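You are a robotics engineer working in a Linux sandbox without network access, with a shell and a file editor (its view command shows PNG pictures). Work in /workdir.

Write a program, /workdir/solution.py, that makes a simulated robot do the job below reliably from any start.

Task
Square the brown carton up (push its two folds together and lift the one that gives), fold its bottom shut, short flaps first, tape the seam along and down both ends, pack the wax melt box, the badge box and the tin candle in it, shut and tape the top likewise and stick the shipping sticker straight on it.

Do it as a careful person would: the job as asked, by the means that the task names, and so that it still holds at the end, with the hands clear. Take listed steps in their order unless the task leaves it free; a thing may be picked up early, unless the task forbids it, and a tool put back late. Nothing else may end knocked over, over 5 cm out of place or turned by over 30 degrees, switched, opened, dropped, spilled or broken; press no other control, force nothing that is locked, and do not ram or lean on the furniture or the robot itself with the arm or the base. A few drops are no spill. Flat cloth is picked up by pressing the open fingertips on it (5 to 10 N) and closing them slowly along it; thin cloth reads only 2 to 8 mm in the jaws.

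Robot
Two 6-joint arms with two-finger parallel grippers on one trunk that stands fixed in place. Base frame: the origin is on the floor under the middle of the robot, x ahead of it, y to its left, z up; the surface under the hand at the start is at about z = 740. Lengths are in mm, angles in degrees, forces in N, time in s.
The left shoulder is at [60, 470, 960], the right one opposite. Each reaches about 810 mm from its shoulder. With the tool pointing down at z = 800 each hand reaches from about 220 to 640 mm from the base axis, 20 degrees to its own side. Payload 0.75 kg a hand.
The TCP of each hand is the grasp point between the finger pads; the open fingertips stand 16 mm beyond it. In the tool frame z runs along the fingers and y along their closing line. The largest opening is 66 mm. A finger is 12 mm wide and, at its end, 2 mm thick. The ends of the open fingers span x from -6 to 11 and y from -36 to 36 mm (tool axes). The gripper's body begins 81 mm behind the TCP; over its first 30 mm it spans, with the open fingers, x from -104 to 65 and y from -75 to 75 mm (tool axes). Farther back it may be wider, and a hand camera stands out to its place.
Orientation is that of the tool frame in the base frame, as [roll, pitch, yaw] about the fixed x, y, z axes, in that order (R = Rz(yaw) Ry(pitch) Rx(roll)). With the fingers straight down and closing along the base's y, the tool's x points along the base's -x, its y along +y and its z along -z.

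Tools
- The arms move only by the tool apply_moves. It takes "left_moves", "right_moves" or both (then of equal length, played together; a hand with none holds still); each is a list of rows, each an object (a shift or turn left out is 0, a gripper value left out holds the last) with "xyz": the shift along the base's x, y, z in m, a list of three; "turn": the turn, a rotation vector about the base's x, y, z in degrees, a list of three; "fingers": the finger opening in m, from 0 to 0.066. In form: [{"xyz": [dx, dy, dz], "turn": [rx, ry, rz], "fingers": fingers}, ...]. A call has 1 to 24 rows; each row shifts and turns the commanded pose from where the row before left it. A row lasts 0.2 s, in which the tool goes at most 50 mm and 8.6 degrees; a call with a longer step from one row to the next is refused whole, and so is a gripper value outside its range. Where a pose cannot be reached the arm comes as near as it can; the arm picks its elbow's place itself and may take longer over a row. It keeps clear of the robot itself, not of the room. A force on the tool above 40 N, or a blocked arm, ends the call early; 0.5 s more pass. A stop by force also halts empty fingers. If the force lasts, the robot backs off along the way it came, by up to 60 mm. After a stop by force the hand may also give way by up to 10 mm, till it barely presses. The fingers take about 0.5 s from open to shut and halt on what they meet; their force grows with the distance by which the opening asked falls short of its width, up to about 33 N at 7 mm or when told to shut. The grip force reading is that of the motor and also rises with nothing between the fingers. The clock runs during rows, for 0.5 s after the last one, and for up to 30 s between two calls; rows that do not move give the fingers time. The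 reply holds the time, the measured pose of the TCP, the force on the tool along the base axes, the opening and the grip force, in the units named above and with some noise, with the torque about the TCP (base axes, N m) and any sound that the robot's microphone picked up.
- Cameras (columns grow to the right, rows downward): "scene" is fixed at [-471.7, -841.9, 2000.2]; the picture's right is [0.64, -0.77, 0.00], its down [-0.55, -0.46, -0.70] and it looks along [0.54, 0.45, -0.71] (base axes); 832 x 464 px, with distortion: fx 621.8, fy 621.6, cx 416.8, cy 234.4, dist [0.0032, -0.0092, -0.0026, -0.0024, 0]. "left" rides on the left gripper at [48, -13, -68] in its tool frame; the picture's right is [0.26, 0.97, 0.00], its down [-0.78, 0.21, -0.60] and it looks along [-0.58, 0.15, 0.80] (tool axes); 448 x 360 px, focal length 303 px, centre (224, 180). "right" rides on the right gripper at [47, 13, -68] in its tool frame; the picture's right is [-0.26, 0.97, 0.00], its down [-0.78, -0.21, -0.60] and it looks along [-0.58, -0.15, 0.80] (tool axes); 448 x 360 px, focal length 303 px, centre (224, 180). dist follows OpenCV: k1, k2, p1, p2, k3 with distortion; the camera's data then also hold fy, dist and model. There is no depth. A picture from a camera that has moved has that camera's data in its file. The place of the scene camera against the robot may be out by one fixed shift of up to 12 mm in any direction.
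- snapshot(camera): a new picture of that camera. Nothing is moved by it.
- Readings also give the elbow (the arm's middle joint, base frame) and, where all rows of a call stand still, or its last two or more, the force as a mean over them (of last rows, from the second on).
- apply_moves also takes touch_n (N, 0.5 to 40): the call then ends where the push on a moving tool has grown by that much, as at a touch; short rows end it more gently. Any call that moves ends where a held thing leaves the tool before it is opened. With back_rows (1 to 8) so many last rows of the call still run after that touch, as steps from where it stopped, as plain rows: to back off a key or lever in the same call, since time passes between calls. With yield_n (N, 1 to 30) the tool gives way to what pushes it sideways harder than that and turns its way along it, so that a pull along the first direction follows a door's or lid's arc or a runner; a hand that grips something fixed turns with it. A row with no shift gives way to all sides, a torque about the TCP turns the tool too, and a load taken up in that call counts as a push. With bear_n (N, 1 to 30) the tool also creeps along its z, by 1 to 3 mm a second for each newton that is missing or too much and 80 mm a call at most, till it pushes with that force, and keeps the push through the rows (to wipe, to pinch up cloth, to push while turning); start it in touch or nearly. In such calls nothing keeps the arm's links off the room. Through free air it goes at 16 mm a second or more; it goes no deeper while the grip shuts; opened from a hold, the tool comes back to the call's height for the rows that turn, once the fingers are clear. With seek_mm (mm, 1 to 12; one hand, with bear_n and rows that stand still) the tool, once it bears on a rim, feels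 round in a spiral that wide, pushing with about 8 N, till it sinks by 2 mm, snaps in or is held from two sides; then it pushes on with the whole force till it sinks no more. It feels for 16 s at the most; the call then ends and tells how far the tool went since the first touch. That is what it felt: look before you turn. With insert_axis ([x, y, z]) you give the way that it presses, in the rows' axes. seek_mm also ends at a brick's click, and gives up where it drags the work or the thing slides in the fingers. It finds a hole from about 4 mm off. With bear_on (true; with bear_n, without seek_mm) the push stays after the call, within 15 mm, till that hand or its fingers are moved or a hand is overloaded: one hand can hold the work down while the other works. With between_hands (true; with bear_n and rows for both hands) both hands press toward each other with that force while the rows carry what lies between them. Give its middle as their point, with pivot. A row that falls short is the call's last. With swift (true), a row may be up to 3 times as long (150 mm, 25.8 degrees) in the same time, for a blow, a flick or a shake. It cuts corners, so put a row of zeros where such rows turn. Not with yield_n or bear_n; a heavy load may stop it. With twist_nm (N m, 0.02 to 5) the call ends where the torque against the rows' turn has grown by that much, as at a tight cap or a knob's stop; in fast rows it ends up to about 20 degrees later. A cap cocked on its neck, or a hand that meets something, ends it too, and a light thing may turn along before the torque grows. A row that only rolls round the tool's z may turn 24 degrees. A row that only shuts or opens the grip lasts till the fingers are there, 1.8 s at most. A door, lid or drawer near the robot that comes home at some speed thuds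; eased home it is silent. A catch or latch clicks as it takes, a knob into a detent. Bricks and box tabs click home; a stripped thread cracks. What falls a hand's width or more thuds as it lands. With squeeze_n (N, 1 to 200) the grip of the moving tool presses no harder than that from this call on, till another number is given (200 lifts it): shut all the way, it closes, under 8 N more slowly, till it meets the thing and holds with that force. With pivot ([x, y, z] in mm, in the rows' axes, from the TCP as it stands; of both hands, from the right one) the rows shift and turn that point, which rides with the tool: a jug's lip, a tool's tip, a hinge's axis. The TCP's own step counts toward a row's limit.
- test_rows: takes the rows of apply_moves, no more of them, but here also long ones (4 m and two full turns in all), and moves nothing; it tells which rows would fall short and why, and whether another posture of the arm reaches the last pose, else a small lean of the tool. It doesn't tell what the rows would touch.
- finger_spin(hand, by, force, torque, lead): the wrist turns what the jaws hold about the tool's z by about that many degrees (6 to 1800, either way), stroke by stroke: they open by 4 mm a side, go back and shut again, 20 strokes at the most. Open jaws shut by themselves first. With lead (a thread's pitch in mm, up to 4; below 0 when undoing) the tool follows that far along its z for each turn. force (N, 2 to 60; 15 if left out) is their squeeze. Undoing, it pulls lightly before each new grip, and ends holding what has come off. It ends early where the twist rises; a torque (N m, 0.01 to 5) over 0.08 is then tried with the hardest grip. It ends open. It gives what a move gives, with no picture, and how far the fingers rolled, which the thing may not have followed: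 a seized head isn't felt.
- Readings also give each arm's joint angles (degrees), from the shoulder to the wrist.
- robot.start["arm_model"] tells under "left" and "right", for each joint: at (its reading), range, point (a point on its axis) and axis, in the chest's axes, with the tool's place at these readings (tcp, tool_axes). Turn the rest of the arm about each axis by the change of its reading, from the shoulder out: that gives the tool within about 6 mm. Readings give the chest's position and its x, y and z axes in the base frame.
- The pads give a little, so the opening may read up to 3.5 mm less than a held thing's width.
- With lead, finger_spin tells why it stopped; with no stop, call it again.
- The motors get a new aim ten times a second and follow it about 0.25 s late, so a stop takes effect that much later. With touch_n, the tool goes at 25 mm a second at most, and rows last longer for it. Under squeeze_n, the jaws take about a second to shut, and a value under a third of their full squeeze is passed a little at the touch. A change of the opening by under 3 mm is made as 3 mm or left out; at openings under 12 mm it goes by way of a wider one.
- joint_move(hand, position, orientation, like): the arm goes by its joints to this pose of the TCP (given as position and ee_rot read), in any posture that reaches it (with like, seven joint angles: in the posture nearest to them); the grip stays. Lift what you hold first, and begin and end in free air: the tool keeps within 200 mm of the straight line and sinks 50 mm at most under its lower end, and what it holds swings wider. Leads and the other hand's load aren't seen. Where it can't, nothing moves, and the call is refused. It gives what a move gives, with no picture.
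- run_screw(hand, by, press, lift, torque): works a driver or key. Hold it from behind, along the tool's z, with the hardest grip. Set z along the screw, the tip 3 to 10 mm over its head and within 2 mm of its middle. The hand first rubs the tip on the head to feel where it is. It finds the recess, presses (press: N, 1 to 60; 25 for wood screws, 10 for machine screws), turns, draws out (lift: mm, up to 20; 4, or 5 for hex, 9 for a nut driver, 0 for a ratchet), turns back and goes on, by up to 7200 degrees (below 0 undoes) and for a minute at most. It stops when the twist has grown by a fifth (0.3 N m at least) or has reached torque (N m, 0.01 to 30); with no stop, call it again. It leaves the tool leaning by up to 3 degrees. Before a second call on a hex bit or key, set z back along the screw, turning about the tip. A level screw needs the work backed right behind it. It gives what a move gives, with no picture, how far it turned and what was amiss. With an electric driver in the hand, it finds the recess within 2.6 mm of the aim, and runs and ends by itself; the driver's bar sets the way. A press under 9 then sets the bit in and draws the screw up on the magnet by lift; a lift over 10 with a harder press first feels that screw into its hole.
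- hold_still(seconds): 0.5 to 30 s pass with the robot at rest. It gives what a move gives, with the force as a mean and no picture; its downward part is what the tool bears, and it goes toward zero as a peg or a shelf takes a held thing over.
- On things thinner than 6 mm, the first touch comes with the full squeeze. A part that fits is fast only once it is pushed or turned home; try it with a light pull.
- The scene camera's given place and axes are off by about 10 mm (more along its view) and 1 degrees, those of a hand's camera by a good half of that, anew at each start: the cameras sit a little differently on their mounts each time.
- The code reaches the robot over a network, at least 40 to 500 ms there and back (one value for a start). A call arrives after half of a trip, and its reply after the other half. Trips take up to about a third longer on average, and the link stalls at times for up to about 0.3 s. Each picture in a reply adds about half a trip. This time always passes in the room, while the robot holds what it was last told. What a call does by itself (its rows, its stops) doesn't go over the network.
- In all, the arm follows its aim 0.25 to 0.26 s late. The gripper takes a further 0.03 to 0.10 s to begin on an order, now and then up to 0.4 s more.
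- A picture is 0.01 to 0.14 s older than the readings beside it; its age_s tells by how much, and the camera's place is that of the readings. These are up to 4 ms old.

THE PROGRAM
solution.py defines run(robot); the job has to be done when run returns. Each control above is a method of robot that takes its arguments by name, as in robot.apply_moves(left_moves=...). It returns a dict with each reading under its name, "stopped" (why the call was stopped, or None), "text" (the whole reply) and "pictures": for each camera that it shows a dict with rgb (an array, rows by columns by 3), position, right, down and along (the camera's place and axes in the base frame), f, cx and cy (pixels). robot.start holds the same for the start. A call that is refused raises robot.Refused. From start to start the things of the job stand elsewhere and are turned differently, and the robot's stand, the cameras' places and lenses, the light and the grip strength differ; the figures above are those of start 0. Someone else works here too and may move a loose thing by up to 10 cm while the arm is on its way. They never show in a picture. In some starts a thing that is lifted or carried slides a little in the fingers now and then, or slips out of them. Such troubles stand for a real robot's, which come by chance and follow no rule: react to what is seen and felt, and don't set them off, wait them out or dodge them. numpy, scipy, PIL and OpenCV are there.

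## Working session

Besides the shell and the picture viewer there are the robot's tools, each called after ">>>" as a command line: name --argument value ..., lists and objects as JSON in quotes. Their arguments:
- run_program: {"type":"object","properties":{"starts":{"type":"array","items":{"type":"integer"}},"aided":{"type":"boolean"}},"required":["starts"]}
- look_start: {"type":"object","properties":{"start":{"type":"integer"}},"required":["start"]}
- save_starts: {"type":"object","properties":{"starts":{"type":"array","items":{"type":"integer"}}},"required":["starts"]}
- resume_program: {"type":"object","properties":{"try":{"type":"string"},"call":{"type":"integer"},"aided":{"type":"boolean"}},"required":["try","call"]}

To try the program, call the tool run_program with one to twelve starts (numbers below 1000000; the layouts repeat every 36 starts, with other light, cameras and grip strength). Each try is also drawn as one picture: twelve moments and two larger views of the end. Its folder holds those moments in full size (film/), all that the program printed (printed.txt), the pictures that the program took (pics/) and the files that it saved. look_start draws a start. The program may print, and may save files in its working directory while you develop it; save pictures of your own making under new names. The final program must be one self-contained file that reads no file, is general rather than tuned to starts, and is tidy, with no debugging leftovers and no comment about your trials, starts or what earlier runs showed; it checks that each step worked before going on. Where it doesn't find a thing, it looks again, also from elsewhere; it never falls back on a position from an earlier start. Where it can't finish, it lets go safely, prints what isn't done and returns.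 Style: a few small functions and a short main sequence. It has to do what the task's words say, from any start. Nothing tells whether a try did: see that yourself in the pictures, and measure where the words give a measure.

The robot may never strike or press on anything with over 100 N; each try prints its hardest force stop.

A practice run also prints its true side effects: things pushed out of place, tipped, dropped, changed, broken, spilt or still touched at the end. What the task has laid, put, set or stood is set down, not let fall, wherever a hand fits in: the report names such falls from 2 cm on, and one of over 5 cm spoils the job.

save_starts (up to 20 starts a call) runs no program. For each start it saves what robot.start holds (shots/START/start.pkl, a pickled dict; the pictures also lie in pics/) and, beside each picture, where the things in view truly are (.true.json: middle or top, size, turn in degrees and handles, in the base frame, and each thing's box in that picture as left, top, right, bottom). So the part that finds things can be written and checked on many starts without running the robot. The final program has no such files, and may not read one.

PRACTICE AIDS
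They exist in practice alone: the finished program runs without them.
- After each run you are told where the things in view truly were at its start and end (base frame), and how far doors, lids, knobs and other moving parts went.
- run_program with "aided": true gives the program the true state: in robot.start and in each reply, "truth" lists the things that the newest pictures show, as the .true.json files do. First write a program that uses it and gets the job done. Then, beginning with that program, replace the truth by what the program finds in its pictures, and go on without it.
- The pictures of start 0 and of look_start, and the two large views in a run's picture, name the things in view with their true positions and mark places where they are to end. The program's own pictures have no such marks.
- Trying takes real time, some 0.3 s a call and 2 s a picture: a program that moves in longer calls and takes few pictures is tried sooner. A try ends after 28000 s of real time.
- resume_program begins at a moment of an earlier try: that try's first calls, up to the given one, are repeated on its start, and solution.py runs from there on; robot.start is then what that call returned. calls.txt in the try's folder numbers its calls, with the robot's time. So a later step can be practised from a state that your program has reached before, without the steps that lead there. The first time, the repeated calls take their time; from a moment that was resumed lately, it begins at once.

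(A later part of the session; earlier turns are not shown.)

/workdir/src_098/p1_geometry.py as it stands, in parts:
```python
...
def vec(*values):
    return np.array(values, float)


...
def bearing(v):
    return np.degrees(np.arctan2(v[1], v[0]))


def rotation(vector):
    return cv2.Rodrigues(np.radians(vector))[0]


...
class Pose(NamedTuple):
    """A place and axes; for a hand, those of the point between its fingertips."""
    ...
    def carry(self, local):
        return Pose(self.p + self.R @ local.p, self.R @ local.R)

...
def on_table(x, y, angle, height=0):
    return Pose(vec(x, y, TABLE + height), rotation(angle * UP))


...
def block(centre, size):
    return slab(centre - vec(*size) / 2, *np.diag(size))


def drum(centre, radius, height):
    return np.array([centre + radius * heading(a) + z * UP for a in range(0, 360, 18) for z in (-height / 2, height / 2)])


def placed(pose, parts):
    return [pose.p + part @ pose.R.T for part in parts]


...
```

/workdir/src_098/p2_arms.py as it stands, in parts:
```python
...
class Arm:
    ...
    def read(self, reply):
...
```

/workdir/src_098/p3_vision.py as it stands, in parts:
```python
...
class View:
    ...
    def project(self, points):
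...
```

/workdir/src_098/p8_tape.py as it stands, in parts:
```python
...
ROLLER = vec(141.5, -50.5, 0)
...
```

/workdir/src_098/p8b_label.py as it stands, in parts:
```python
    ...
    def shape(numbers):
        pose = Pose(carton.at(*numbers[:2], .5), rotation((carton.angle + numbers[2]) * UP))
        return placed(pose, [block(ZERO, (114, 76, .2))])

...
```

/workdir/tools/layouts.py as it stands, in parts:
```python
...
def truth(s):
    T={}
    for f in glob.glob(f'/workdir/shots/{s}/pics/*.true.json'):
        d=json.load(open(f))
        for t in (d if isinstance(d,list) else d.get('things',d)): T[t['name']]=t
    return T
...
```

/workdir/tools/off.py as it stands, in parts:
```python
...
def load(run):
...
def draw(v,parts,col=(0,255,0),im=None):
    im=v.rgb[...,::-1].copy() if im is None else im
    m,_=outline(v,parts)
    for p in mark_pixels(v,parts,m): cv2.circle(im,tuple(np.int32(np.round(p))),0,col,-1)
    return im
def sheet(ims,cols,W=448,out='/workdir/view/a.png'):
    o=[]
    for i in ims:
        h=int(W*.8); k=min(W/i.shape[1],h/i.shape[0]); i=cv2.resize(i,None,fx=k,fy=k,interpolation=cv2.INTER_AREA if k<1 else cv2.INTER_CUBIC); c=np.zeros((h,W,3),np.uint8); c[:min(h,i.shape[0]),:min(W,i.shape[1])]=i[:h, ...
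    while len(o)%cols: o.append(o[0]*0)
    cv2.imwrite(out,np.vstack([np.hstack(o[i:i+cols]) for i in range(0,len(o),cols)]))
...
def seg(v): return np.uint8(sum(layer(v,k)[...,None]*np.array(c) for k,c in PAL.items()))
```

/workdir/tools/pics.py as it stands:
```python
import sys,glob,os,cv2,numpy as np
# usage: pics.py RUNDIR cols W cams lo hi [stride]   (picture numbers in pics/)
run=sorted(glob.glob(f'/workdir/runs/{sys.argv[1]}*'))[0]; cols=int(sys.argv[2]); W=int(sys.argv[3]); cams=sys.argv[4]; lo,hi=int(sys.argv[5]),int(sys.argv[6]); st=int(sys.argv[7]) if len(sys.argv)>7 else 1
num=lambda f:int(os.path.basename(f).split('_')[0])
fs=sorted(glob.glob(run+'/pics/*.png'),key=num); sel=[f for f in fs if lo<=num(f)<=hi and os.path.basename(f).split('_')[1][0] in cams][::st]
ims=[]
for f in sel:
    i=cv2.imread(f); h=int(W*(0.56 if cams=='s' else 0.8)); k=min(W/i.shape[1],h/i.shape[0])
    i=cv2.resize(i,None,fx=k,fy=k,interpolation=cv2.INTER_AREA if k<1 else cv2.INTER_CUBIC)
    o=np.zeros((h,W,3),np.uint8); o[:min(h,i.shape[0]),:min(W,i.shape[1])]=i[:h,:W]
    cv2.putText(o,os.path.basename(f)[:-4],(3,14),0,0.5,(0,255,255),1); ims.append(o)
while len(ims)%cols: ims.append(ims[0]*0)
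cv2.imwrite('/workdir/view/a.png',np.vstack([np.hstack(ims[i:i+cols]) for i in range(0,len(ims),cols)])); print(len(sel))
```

View /workdir/view/b.png

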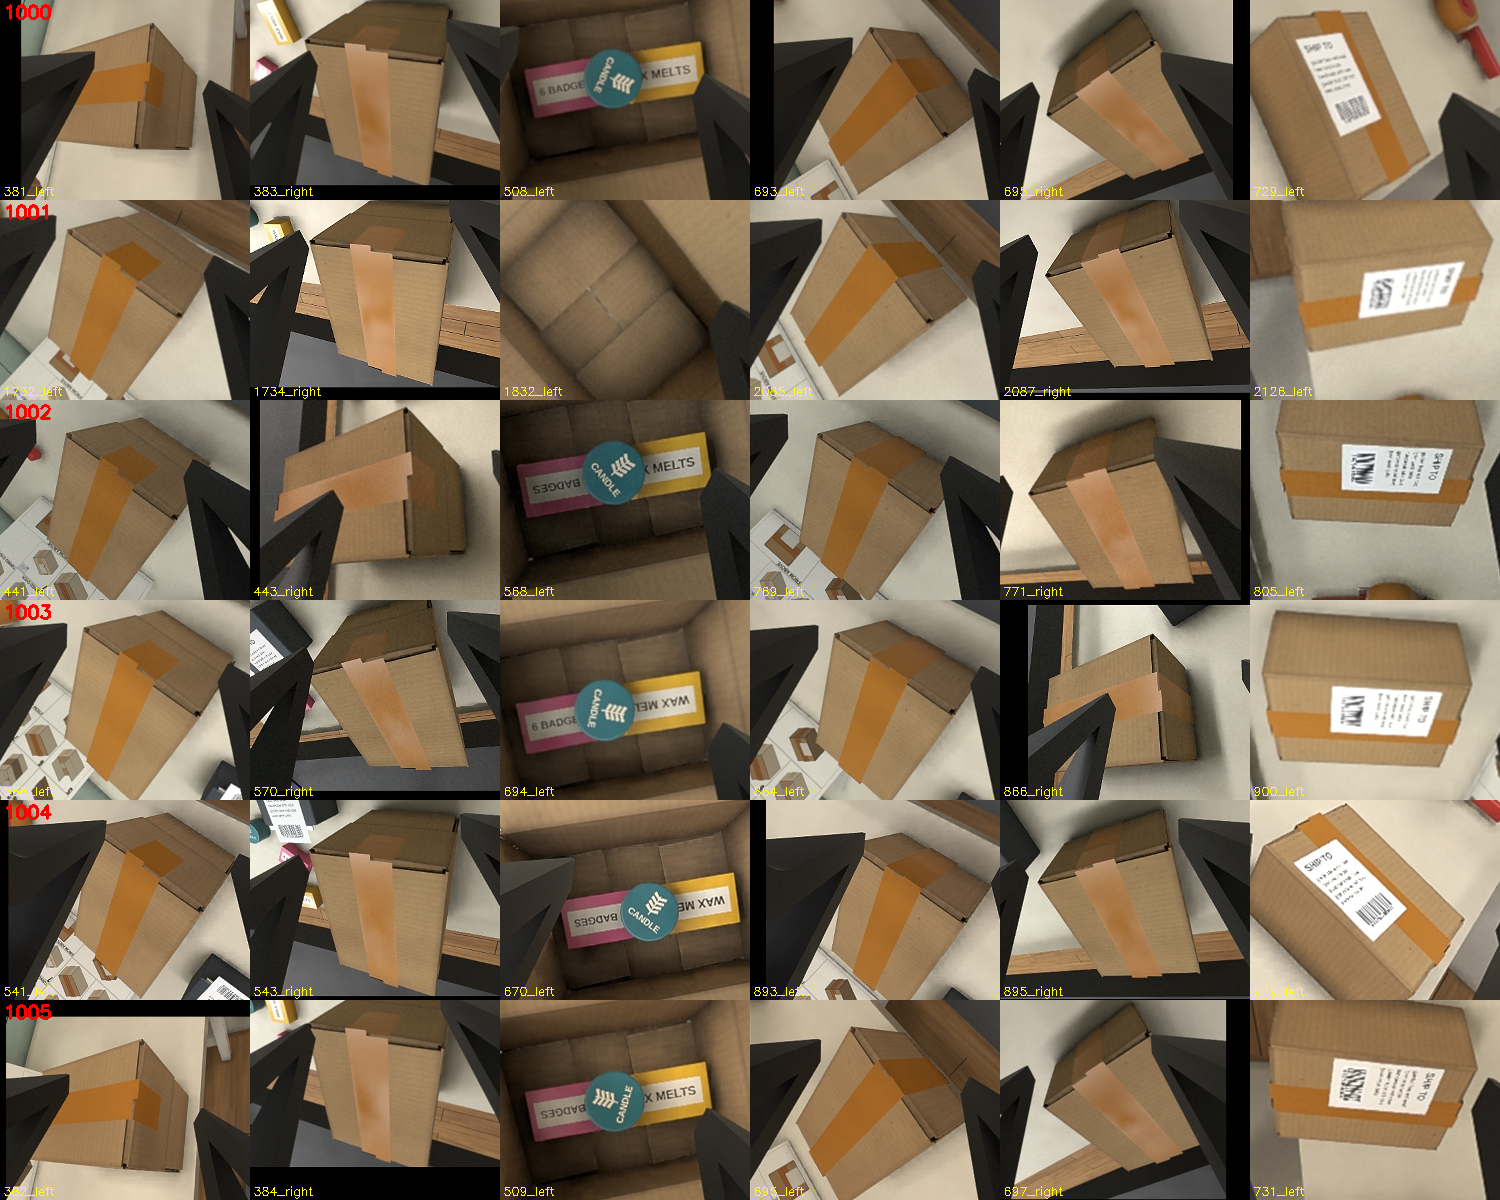

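View /workdir/view/a.png

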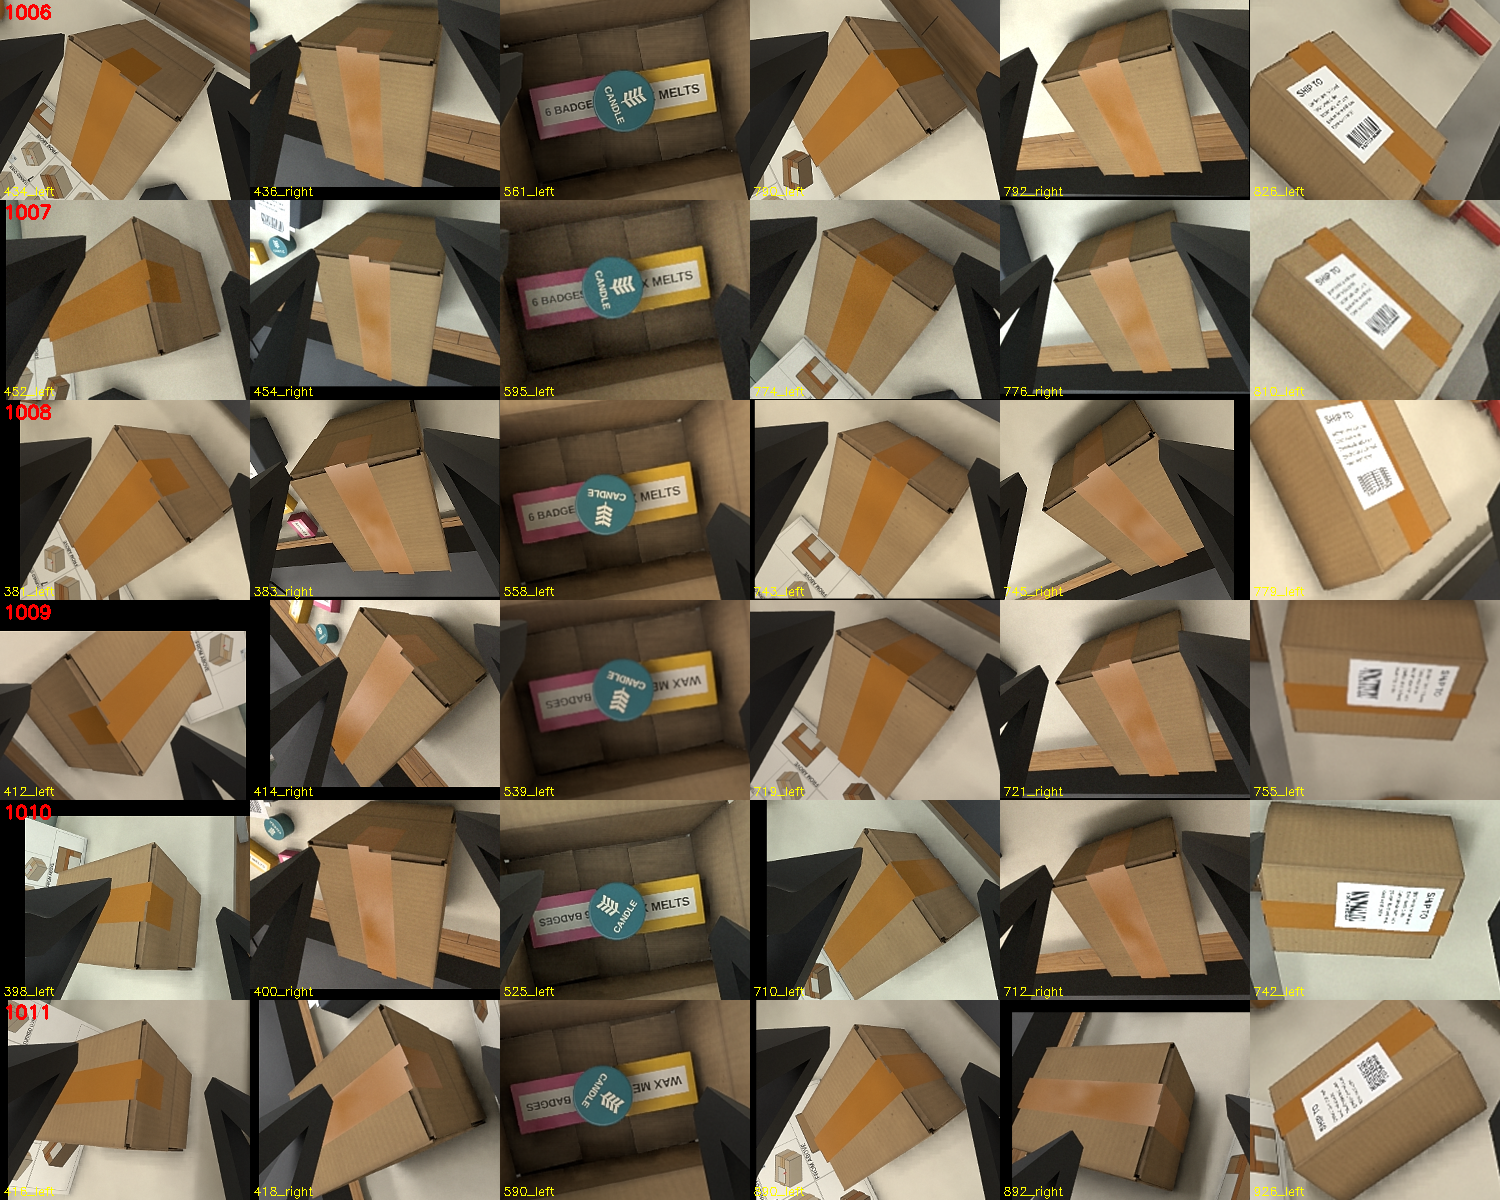

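```bash
cd /workdir && python3 tools/pics.py 098_start1001 6 250 l 1815 1935
```

```text
16
```

View /workdir/view/a.png

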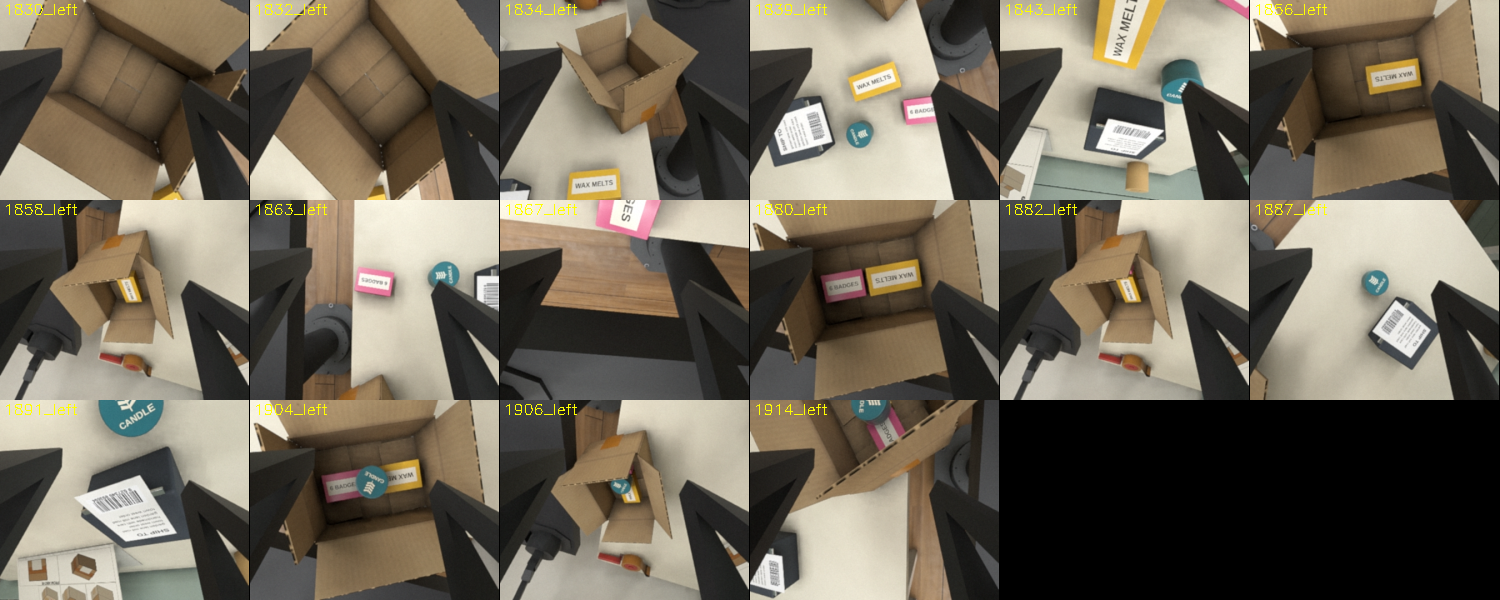

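```bash
cd /workdir && cp solution.py solution_098.py
sed -n '735,850p' runs/098_start1003/calls.txt | awk '{printf "%s:%s:%s ",$1,int($2),substr($4,1,1)}'; echo; sed -n '760,764p' runs/098_start1003/calls.txt | cut -c1-200; python3 tools/pics.py 098_start1003 5 300 srl 755 930 2
```

```text
735:1317:j 736:1317:s 737:1319:j 738:1319:s 739:1320:s 740:1323:j 741:1323:s 742:1323:s 743:1325:j 744:1328:a 745:1328:s 746:1328:s 747:1330:a 748:1333:a 749:1335:a 750:1340:a 751:1346:a 752:1350:a 753:1352:j 754:1352:s 755:1353:s 756:1355:j 757:1357:a 758:1359:a 759:1362:a 760:1364:a 761:1365:a 762:1366:a 763:1367:a 764:1368:a 765:1369:a 766:1370:a 767:1371:a 768:1373:a 769:1374:a 770:1375:a 771:1377:a 772:1378:a 773:1379:a 774:1381:a 775:1383:a 776:1384:a 777:1386:a 778:1387:a 779:1388:a 780:1394:a 781:1397:a 782:1399:a 783:1401:a 784:1404:a 785:1407:a 786:1410:a 787:1413:a 788:1414:a 789:1416:a 790:1418:a 791:1419:a 792:1421:a 793:1423:a 794:1424:a 795:1426:a 796:1427:a 797:1428:a 798:1429:a 799:1430:a 800:1431:a 801:1432:a 802:1433:a 803:1434:a 804:1436:a 805:1438:a 806:1439:a 807:1441:a 808:1443:a 809:1446:a 810:1448:a 811:1449:a 812:1450:a 813:1451:a 814:1454:a 815:1455:a 816:1457:h 817:1458:a 818:1461:a 819:1463:a 820:1465:a 821:1467:a 822:1468:j 823:1469:s 824:1470:j 825:1471:s 826:1471:s 827:1474:j 828:1475:s 829:1477:j 830:1477:s 831:1479:j 832:1479:s 833:1480:s 834:1483:j 835:1485:a 836:1486:a 837:1488:a 838:1490:a 839:1495:a 840:1498:a 841:1500:j 842:1502:a 843:1502:s 844:1502:s 845:1504:a 846:1509:a 847:1511:a 848:1514:a 849:1515:a 850:1518:a 
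760 1364.0 s apply_moves
761 1365.2 s apply_moves
762 1366.3 s apply_moves
763 1367.3 s apply_moves
764 1368.3 s apply_moves
16
```

View /workdir/view/a.png

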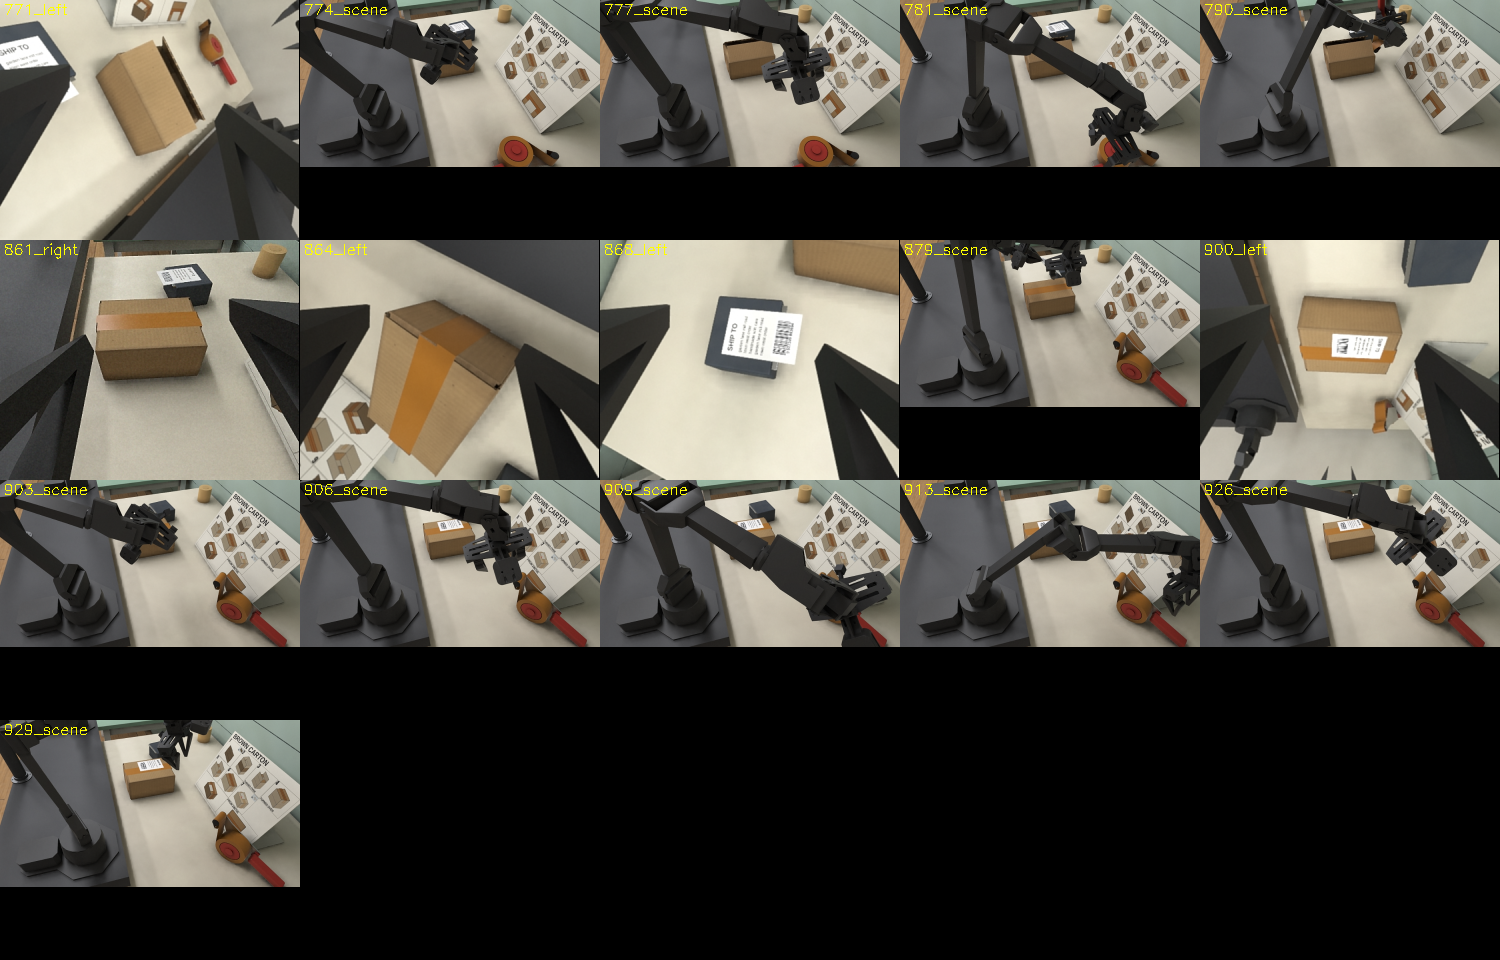

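```bash
cd /workdir && sed -n 80,200p tools/dev.py; cat tools/bd; grep -l topple_gun runs/*/log.txt; ls tools | tr '\n' ' '
```

```text
    ok=_loc(s,views,*a,**k); t=union(views).get({'tape gun':'red tape gun','sticker':'label feeder'}.get(s.name,s.name))
    log(f'  ## [{CALLS[0]}] {_caller()} {s.name}',F1([*s.pose.p[:2],bearing(s.pose.R[:,0])]) if ok else 'NOT FOUND',F1(10*np.array(QS[-2:])),'| true',t and (t['centre'],t['yaw'],t['tilt'])); return ok
Thing.locate=_locate
_ti=Trouble.__init__
def _tinit(s,*a): _ti(s,*a); log('  ## TROUBLE',*a)
Trouble.__init__=_tinit
JOB=None
def on_carton(p): c=JOB.carton; d=p-c.at(0,0,0); return vec(d@c.u,d@c.w,d[2])
def true_gun(t,Rg):
    hv=np.array(t['handles'][0])-t['centre']
    def f(x):
        R=rotation(x)@Rg
        return np.r_[R@vec(-89,-17,0)-hv,np.degrees(np.arccos(R[2,2]))-t['tilt'],x*.1]
    R=rotation(least_squares(f,np.zeros(3)).x)@Rg
    return t['centre']+R@ROLLER,R
_sh=see_hold
def see_hold(job):
    n=len(SHOTS); P=job.rig.right.pose; h=hold=slipped(0,SWIVEL); r=(99,99)
    try: r=_sh(job); h=slipped(*r); return r
    finally:
        T={}
        for s in SHOTS[n:]: T.update(s['truth'])
        g0,g1=P.carry(hold.inverse()),P.carry(h.inverse()); t=T.get('red tape gun')
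        log('  ## hold: roller nominal',F1(on_carton(g0.p+g0.R@ROLLER)),'fit',F1(on_carton(g1.p+g1.R@ROLLER)),'raw',F1(r),[round(float(f[1]),2) for f in FITS if len(f[0])==5][-1:],'true',t and (F1(on_carton(true_gun(t,g0.R)[0])),F1(rotvec(g0.R.T@true_gun(t,g0.R)[1]))))
FITS=[]; _fit=fit
def fit(*a,**k):
    r=_fit(*a,**k); FITS.append(r); return r
_it=is_taped
def is_taped(job):
    r=_it(job); log('  ## taped',r); return r
_st=shows_tape
def shows_tape(*a):
    r=_st(*a); log('  ## shows',''.join(str(int(x)) for x in r),''.join(str(int(x)) for x in sum(_st(*a[:-1],t*.03)*1 for t in range(1,10)))); return r
_ip=is_packed
def is_packed(job,good):
    r=_ip(job,good); t=SHOTS[-1]['truth'].get(good.name); log('  ## packed',good.name,r,'q %.2f'%QS[-1],'true',t and (I(on_carton(vec(*t['centre']))),round(t['yaw']-job.carton.angle),t['tilt'])); return r
_so=sticker_on
def sticker_on(job):
    r=_so(job); t=union(job.views).get('shipping sticker'); log('  ## sticker',r,'q %.2f'%QS[-1],'true',t and (I(on_carton(vec(*t['centre']))),round(t['yaw']-job.carton.angle),t['tilt'])); return r
def enc(o,job):
    if isinstance(o,(Pose,Carton)): return ('@',type(o).__name__,[enc(x,job) for x in o])
    if isinstance(o,Thing): return ('@','thing',o.name)
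    if isinstance(o,Arm): return ('@','arm',o.name)
    if isinstance(o,View): return None
    if isinstance(o,list): return [enc(x,job) for x in o]
    if isinstance(o,dict): return ('@','dict',[(enc(k,job),enc(v,job)) for k,v in o.items()])
    if isinstance(o,np.ndarray) and o.size>10000: return ('@','mask',np.packbits(o>0))
    return o
def dec(o,job):
    if isinstance(o,list): return [dec(x,job) for x in o]
    if isinstance(o,tuple) and o and isinstance(o[0],str) and o[0]=='@':
        k,v=o[1:]
        if k=='thing': return [t for t in things(job) if t.name==v][0]
        if k=='arm': return getattr(job.rig,v)
        if k=='dict': return {dec(a,job):dec(b,job) for a,b in v}
        if k=='mask': return np.float32(np.unpackbits(v).reshape(360,448))
        return globals()[k](*[dec(x,job) for x in v])
    return o
things=lambda job:(*job.goods,job.gun,job.feeder)
def objs(job): return [job,job.rig,*job.rig.arms,*things(job)]
SKIP={'rig','robot','goods','gun','feeder','left','right','arms','views','home','parts','solids','colours','size','period','own_colours','faces'}
def save(job,name):
    import zlib
    STATES[name]=(CALLS[0],base64.b64encode(zlib.compress(pickle.dumps([{k:enc(v,job) for k,v in o.__dict__.items() if k not in SKIP} for o in objs(job)]))).decode())
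    pickle.dump(STATES,open('states.pkl','wb'))
def restore(job):
    import zlib
    CALLS[0]=STATE[0]
    for o,d in zip(objs(job),pickle.loads(zlib.decompress(base64.b64decode(STATE[1])))): o.__dict__.update({k:dec(v,job) for k,v in d.items()})
def begin(robot):
    spy=Spy(robot)
    if STATE: spy.start=dict(spy.start,pictures={h:dict(position=[0,0,0],along=[0,0,1],right=[1,0,0]) for h in('left','right')})
    global JOB
    job=JOB=Job(spy)
    if STATE: restore(job)
    if LATER:
        CALLS[0]=LATER; job.rig.take(robot.start); job.expect()
        for a in job.rig.arms: a.settle()
    return job
NAMES='find_everything clear_the_bench erect stand shut_bottom tape_bottom flip flare fill shut_top tape_top sticker gun_back'.split()
_rep=Job.repeat
def _repeat(s,step,*a,**k):
    def f(*b):
        try: return step(*b)
        except Trouble: raise
        except Exception: log('  ## EXCEPTION',traceback.format_exc()[-900:]); raise
    return _rep(s,f,*a,**k)
Job.repeat=_repeat
def run(robot):
    job=begin(robot); t0=time.time()
    for name,step in list(zip(NAMES,STEPS.values()))[NAMES.index(FIRST) if FIRST else 0:NAMES.index(LAST)+1 if LAST else None]:
        save(job,name); log(f'==== {name} call {CALLS[0]} MB {resource.getrusage(0).ru_maxrss//1024} cpu {time.process_time():.0f} real {time.time()-t0:.0f} sim {job.rig.robot.last["time"]}')
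        try: step(job)
        except Cap: log('==== CAPPED'); print('CAPPED',name); return
        except Exception: log('==== FAILED',traceback.format_exc()[-700:]); print('FAILED',name)
        else: continue
        if name not in('fill','tape_top','sticker') and not(name=='tape_bottom' and not job.guesses and seam_is_taped(job,job.carton).mean()>.7): return
    save(job,'end'); log(f'==== end call {CALLS[0]} real {time.time()-t0:.0f} sim {job.rig.robot.last["time"]}')
#!/usr/bin/env python3
# bd [last=STEP] [from=RUN:STEP[:ASSTEP]] [x=file]
import sys,glob,pickle
o=dict(a.split('=') for a in sys.argv[1:]); st=first=None
if 'from' in o:
    r,first,*as_=o['from'].split(':'); d=sorted(glob.glob(f'/workdir/runs/{r}*'))[0]; st=pickle.load(open(d+'/states.pkl','rb'))[first]; first=(as_ or [first])[0]; print('resume',d.split('/')[-1],'call',st[0])
s=''.join(open(f).read() for f in sorted(glob.glob('/workdir/src/p*.py')))
s+=f"\nSTATE={st!r}\nFIRST={first!r}\nLAST={o.get('last')!r}\nLATER={o.get('later')}\n"+open('/workdir/tools/dev.py').read()
if 'x' in o: s+=open(f"/workdir/tools/{o['x']}.py").read()
compile(s,'solution.py','exec'); open('/workdir/solution.py','w').write(s)
runs/092_start23/log.txt
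base.py base_old.py bd cal1.py cal2.py colstat.py crop.py dev.py dry e1.py e10.py e11.py e12.py e13.py e14.py e15.py e16.py e17.py e18.py e19.py e2.py e20.py e21.py e22.py e23.py e24.py e25.py e26.py e27.py e28.py e29.py e3.py e30.py e31.py e32.py e33.py e34.py e35.py e36.py e37.py e38.py e39.py e4.py e40.py e41.py e42.py e43.py e44.py e45.py e46.py e47.py e48.py e49.py e5.py e50.py e51.py e52.py e53.py e54.py e55.py e6.py e7.py e8.py e9.py ed.py edges.json edges.py fric.py fric2.py holds.py kfit.py layouts.py lg mc mk mk_h.py mock.py mock_extra.py mock_far.py mockall o2.py off.py ortho.py pics.py proof.py reg.py rips.py rl sheet.py show.py sq.py sq2.py sqs.py st tl tp.py vis.py why.py x1.py x10.py x11.py x12.py x13.py x2.py x3.py x4.py x5.py x6.py x7.py x8.py x9.py xt.py 
```

```bash
cd /workdir && cat tools/off.py | head -40; python3 - <<'EOF'
import glob,pickle,collections,os
for d in sorted(glob.glob('runs/0[89]*')):
    f=d+'/shots.pkl'
    if not os.path.exists(f): continue
    S=pickle.load(open(f,'rb'))['shots']; c=collections.defaultdict(list)
    for s in S:
        t=s['truth'].get('red tape gun')
        if t and 'see_hold' not in s['by'] and t['centre'][2]<800:
            k='edge' if 60<t['tilt']<120 else 'flip' if t['tilt']>150 else None
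            if k: c[k].append(s['n'])
    if c: print(d[5:],{k:(len(v),v[0],v[-1]) for k,v in c.items()})
EOF
grep -h 'tape gun' runs/09[467]*/log.txt | grep -v TROUBLE | grep -v 'NOT FOUND' | awk -F'|' '{n=split($1,a," "); print int(a[n]*2)/2}' | sort -n | uniq -c | tr '\n' ' '
```

```text
# offline: rebuild the views of a run
import sys,glob,pickle,time,os
exec(''.join(open(f).read() for f in sorted(glob.glob('/workdir/src/p*.py'))))
np.set_printoptions(precision=1,suppress=True,linewidth=200)
class FakeRig(Rig):
    def __init__(s): 
        s.left=Arm('left',1,ZERO); s.right=Arm('right',-1,ZERO); s.arms=(s.left,s.right); s.table_front,s.table_left=170,420
def load(run):
    d=sorted(glob.glob(f'/workdir/runs/{run}*'))[0]; D=pickle.load(open(d+'/shots.pkl','rb')); rig=FakeRig(); rig.scene_error=D['scene']
    for a,(o,t,m,g) in zip(rig.arms,D['cal']): a.offsets,a.shift,a.mount,a.given_mount=o,t,Pose(*m),Pose(*g)
    V=[]; T={}
    for s in D['shots']:
        arm={'left':rig.left,'right':rig.right}.get(s['cam'])
        if arm: arm.q=s['q']; arm.opening=s['opening']
        v=View(rig,arm,dict(s['pic'],rgb=cv2.imread(f"{d}/v{s['n']:03d}_{s['cam']}.png")[...,::-1].copy())); v.truth=s['truth']; v.n=s['n']; v.by=s['by']; v.poses=s['poses']; V.append(v)
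        for k,t in v.truth.items(): T.setdefault(k,t)
    cams={None:'scene',rig.left:'left',rig.right:'right'}
    rig.table_tones={a:(D["tones"][n] if D.get("tones") else ZERO) for a,n in cams.items()}
    return rig,V,T
def draw(v,parts,col=(0,255,0),im=None):
    im=v.rgb[...,::-1].copy() if im is None else im
    m,_=outline(v,parts)
    for p in mark_pixels(v,parts,m): cv2.circle(im,tuple(np.int32(np.round(p))),0,col,-1)
    return im
def sheet(ims,cols,W=448,out='/workdir/view/a.png'):
    o=[]
    for i in ims:
        h=int(W*.8); k=min(W/i.shape[1],h/i.shape[0]); i=cv2.resize(i,None,fx=k,fy=k,interpolation=cv2.INTER_AREA if k<1 else cv2.INTER_CUBIC); c=np.zeros((h,W,3),np.uint8); c[:min(h,i.shape[0]),:min(W,i.shape[1])]=i[:h,:W]; o.append(c)
    while len(o)%cols: o.append(o[0]*0)
    cv2.imwrite(out,np.vstack([np.hstack(o[i:i+cols]) for i in range(0,len(o),cols)]))
PAL=dict(table=(200,200,200),white=(255,255,255),wall=(120,160,120),card=(60,110,170),tape=(0,120,255),red=(0,0,220),yellow=(0,230,230),pink=(200,100,255),teal=(170,170,0),dark=(0,0,0))
def seg(v): return np.uint8(sum(layer(v,k)[...,None]*np.array(c) for k,c in PAL.items()))
082_start33 {'flip': (145, 360, 703)}
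085_start3 {'flip': (5, 319, 325)}
087_start16 {'flip': (40, 106, 246)}
087_start24 {'edge': (65, 176, 367)}
087_start3 {'flip': (40, 106, 246)}
088_start24 {'flip': (42, 215, 342), 'edge': (150, 367, 743)}
089_start36 {'flip': (10, 71, 93), 'edge': (91, 118, 368)}
089_start38 {'flip': (10, 72, 94), 'edge': (15, 119, 144)}
091_start34 {'flip': (20, 686, 742)}
092_start23 {'edge': (24, 1409, 1473), 'flip': (10, 1479, 1501)}
094_start34 {'flip': (24, 706, 796)}
096_start19 {'flip': (15, 377, 407)}
097_start376 {'flip': (10, 269, 291)}
      1 5       3 6       5 6.5       9 7      33 7.5      52 8     242 8.5     155 9       9 9.5       1 10 
```

```bash
cd /workdir && cat > tools/g1.py <<'EOF'
exec(open('/workdir/tools/off.py').read())
EDGE=Pose(vec(0,0,49.5),rotation(-21.6*Y)@rotation(-90*X))
ROLL=drum(vec(33,9,0),53.5,50); ROLLERP=drum(ROLLER,12.5,52); HANDLE=block(vec(-99,-17,2),(110,19,27))
ims=[]
for run,ns in (('092_start23',None),('089_start36',None),('089_start38',None),('088_start24',None)):
    rig,V,T=load(run); D=pickle.load(open(glob.glob(f'/workdir/runs/{run}*')[0]+'/shots.pkl','rb'))
    for a,m in zip(rig.arms,D.get('fingers') or [None]*2): a.finger_mask=None if m is None else np.float32(np.unpackbits(m).reshape(360,448))
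    E=[v for v in V if (t:=v.truth.get('red tape gun')) and 60<t['tilt']<120 and t['centre'][2]<800 and 'see_hold' not in v.by]
    seen=set()
    for v in E:
        t=v.truth['red tape gun']; key=(tuple(np.round(v.camera.p/60)),tuple(np.round(np.array(t['centre'])/30)))
        if key in seen or len(seen)>=4: continue
        h=np.array(t['handles'][0])-t['centre']; P=on_table(*t['centre'][:2],bearing(-h)).carry(EDGE)
        px=v.project(np.array([t['centre']]))[0]
        if not(40<px[0]<v.rgb.shape[1]-40 and 40<px[1]<v.rgb.shape[0]-40): continue
        seen.add(key); print(run,v.n,t['centre'],t['tilt'],h)
        a=draw(v,placed(P,[HANDLE,ROLL,ROLLERP])); b=seg(v); x0,y0=int(np.clip(px[0]-110,0,a.shape[1]-220)),int(np.clip(px[1]-88,0,a.shape[0]-176))
        ims+=[a[y0:y0+176,x0:x0+220],b[y0:y0+176,x0:x0+220]]
sheet(ims,6,260)
EOF
python3 tools/g1.py
```

```text
092_start23 1446 [466.0, -599.0, 789.0] 90 [ 58. -73. -17.]
092_start23 1451 [466.0, -599.0, 789.0] 90 [ 58. -73. -17.]
092_start23 1472 [466.0, -599.0, 789.0] 90 [ 58. -73. -17.]
089_start36 119 [385.0, -463.0, 790.0] 90 [-66.  63. -26.]
089_start36 127 [385.0, -463.0, 790.0] 90 [-66.  63. -26.]
089_start36 136 [385.0, -463.0, 790.0] 90 [-66.  63. -26.]
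089_start36 139 [385.0, -463.0, 790.0] 90 [-66.  63. -26.]
089_start38 128 [381.0, -505.0, 789.0] 90 [ 66. -67. -17.]
089_start38 137 [381.0, -505.0, 789.0] 90 [ 66. -67. -17.]
089_start38 140 [381.0, -505.0, 789.0] 90 [ 66. -67. -17.]
089_start38 142 [381.0, -505.0, 789.0] 90 [ 66. -67. -17.]
088_start24 368 [372.0, -500.0, 789.0] 90 [ 33. -88. -17.]
088_start24 376 [372.0, -500.0, 789.0] 90 [ 33. -88. -17.]
088_start24 385 [372.0, -500.0, 789.0] 90 [ 33. -88. -17.]
088_start24 388 [372.0, -500.0, 789.0] 90 [ 33. -88. -17.]
```

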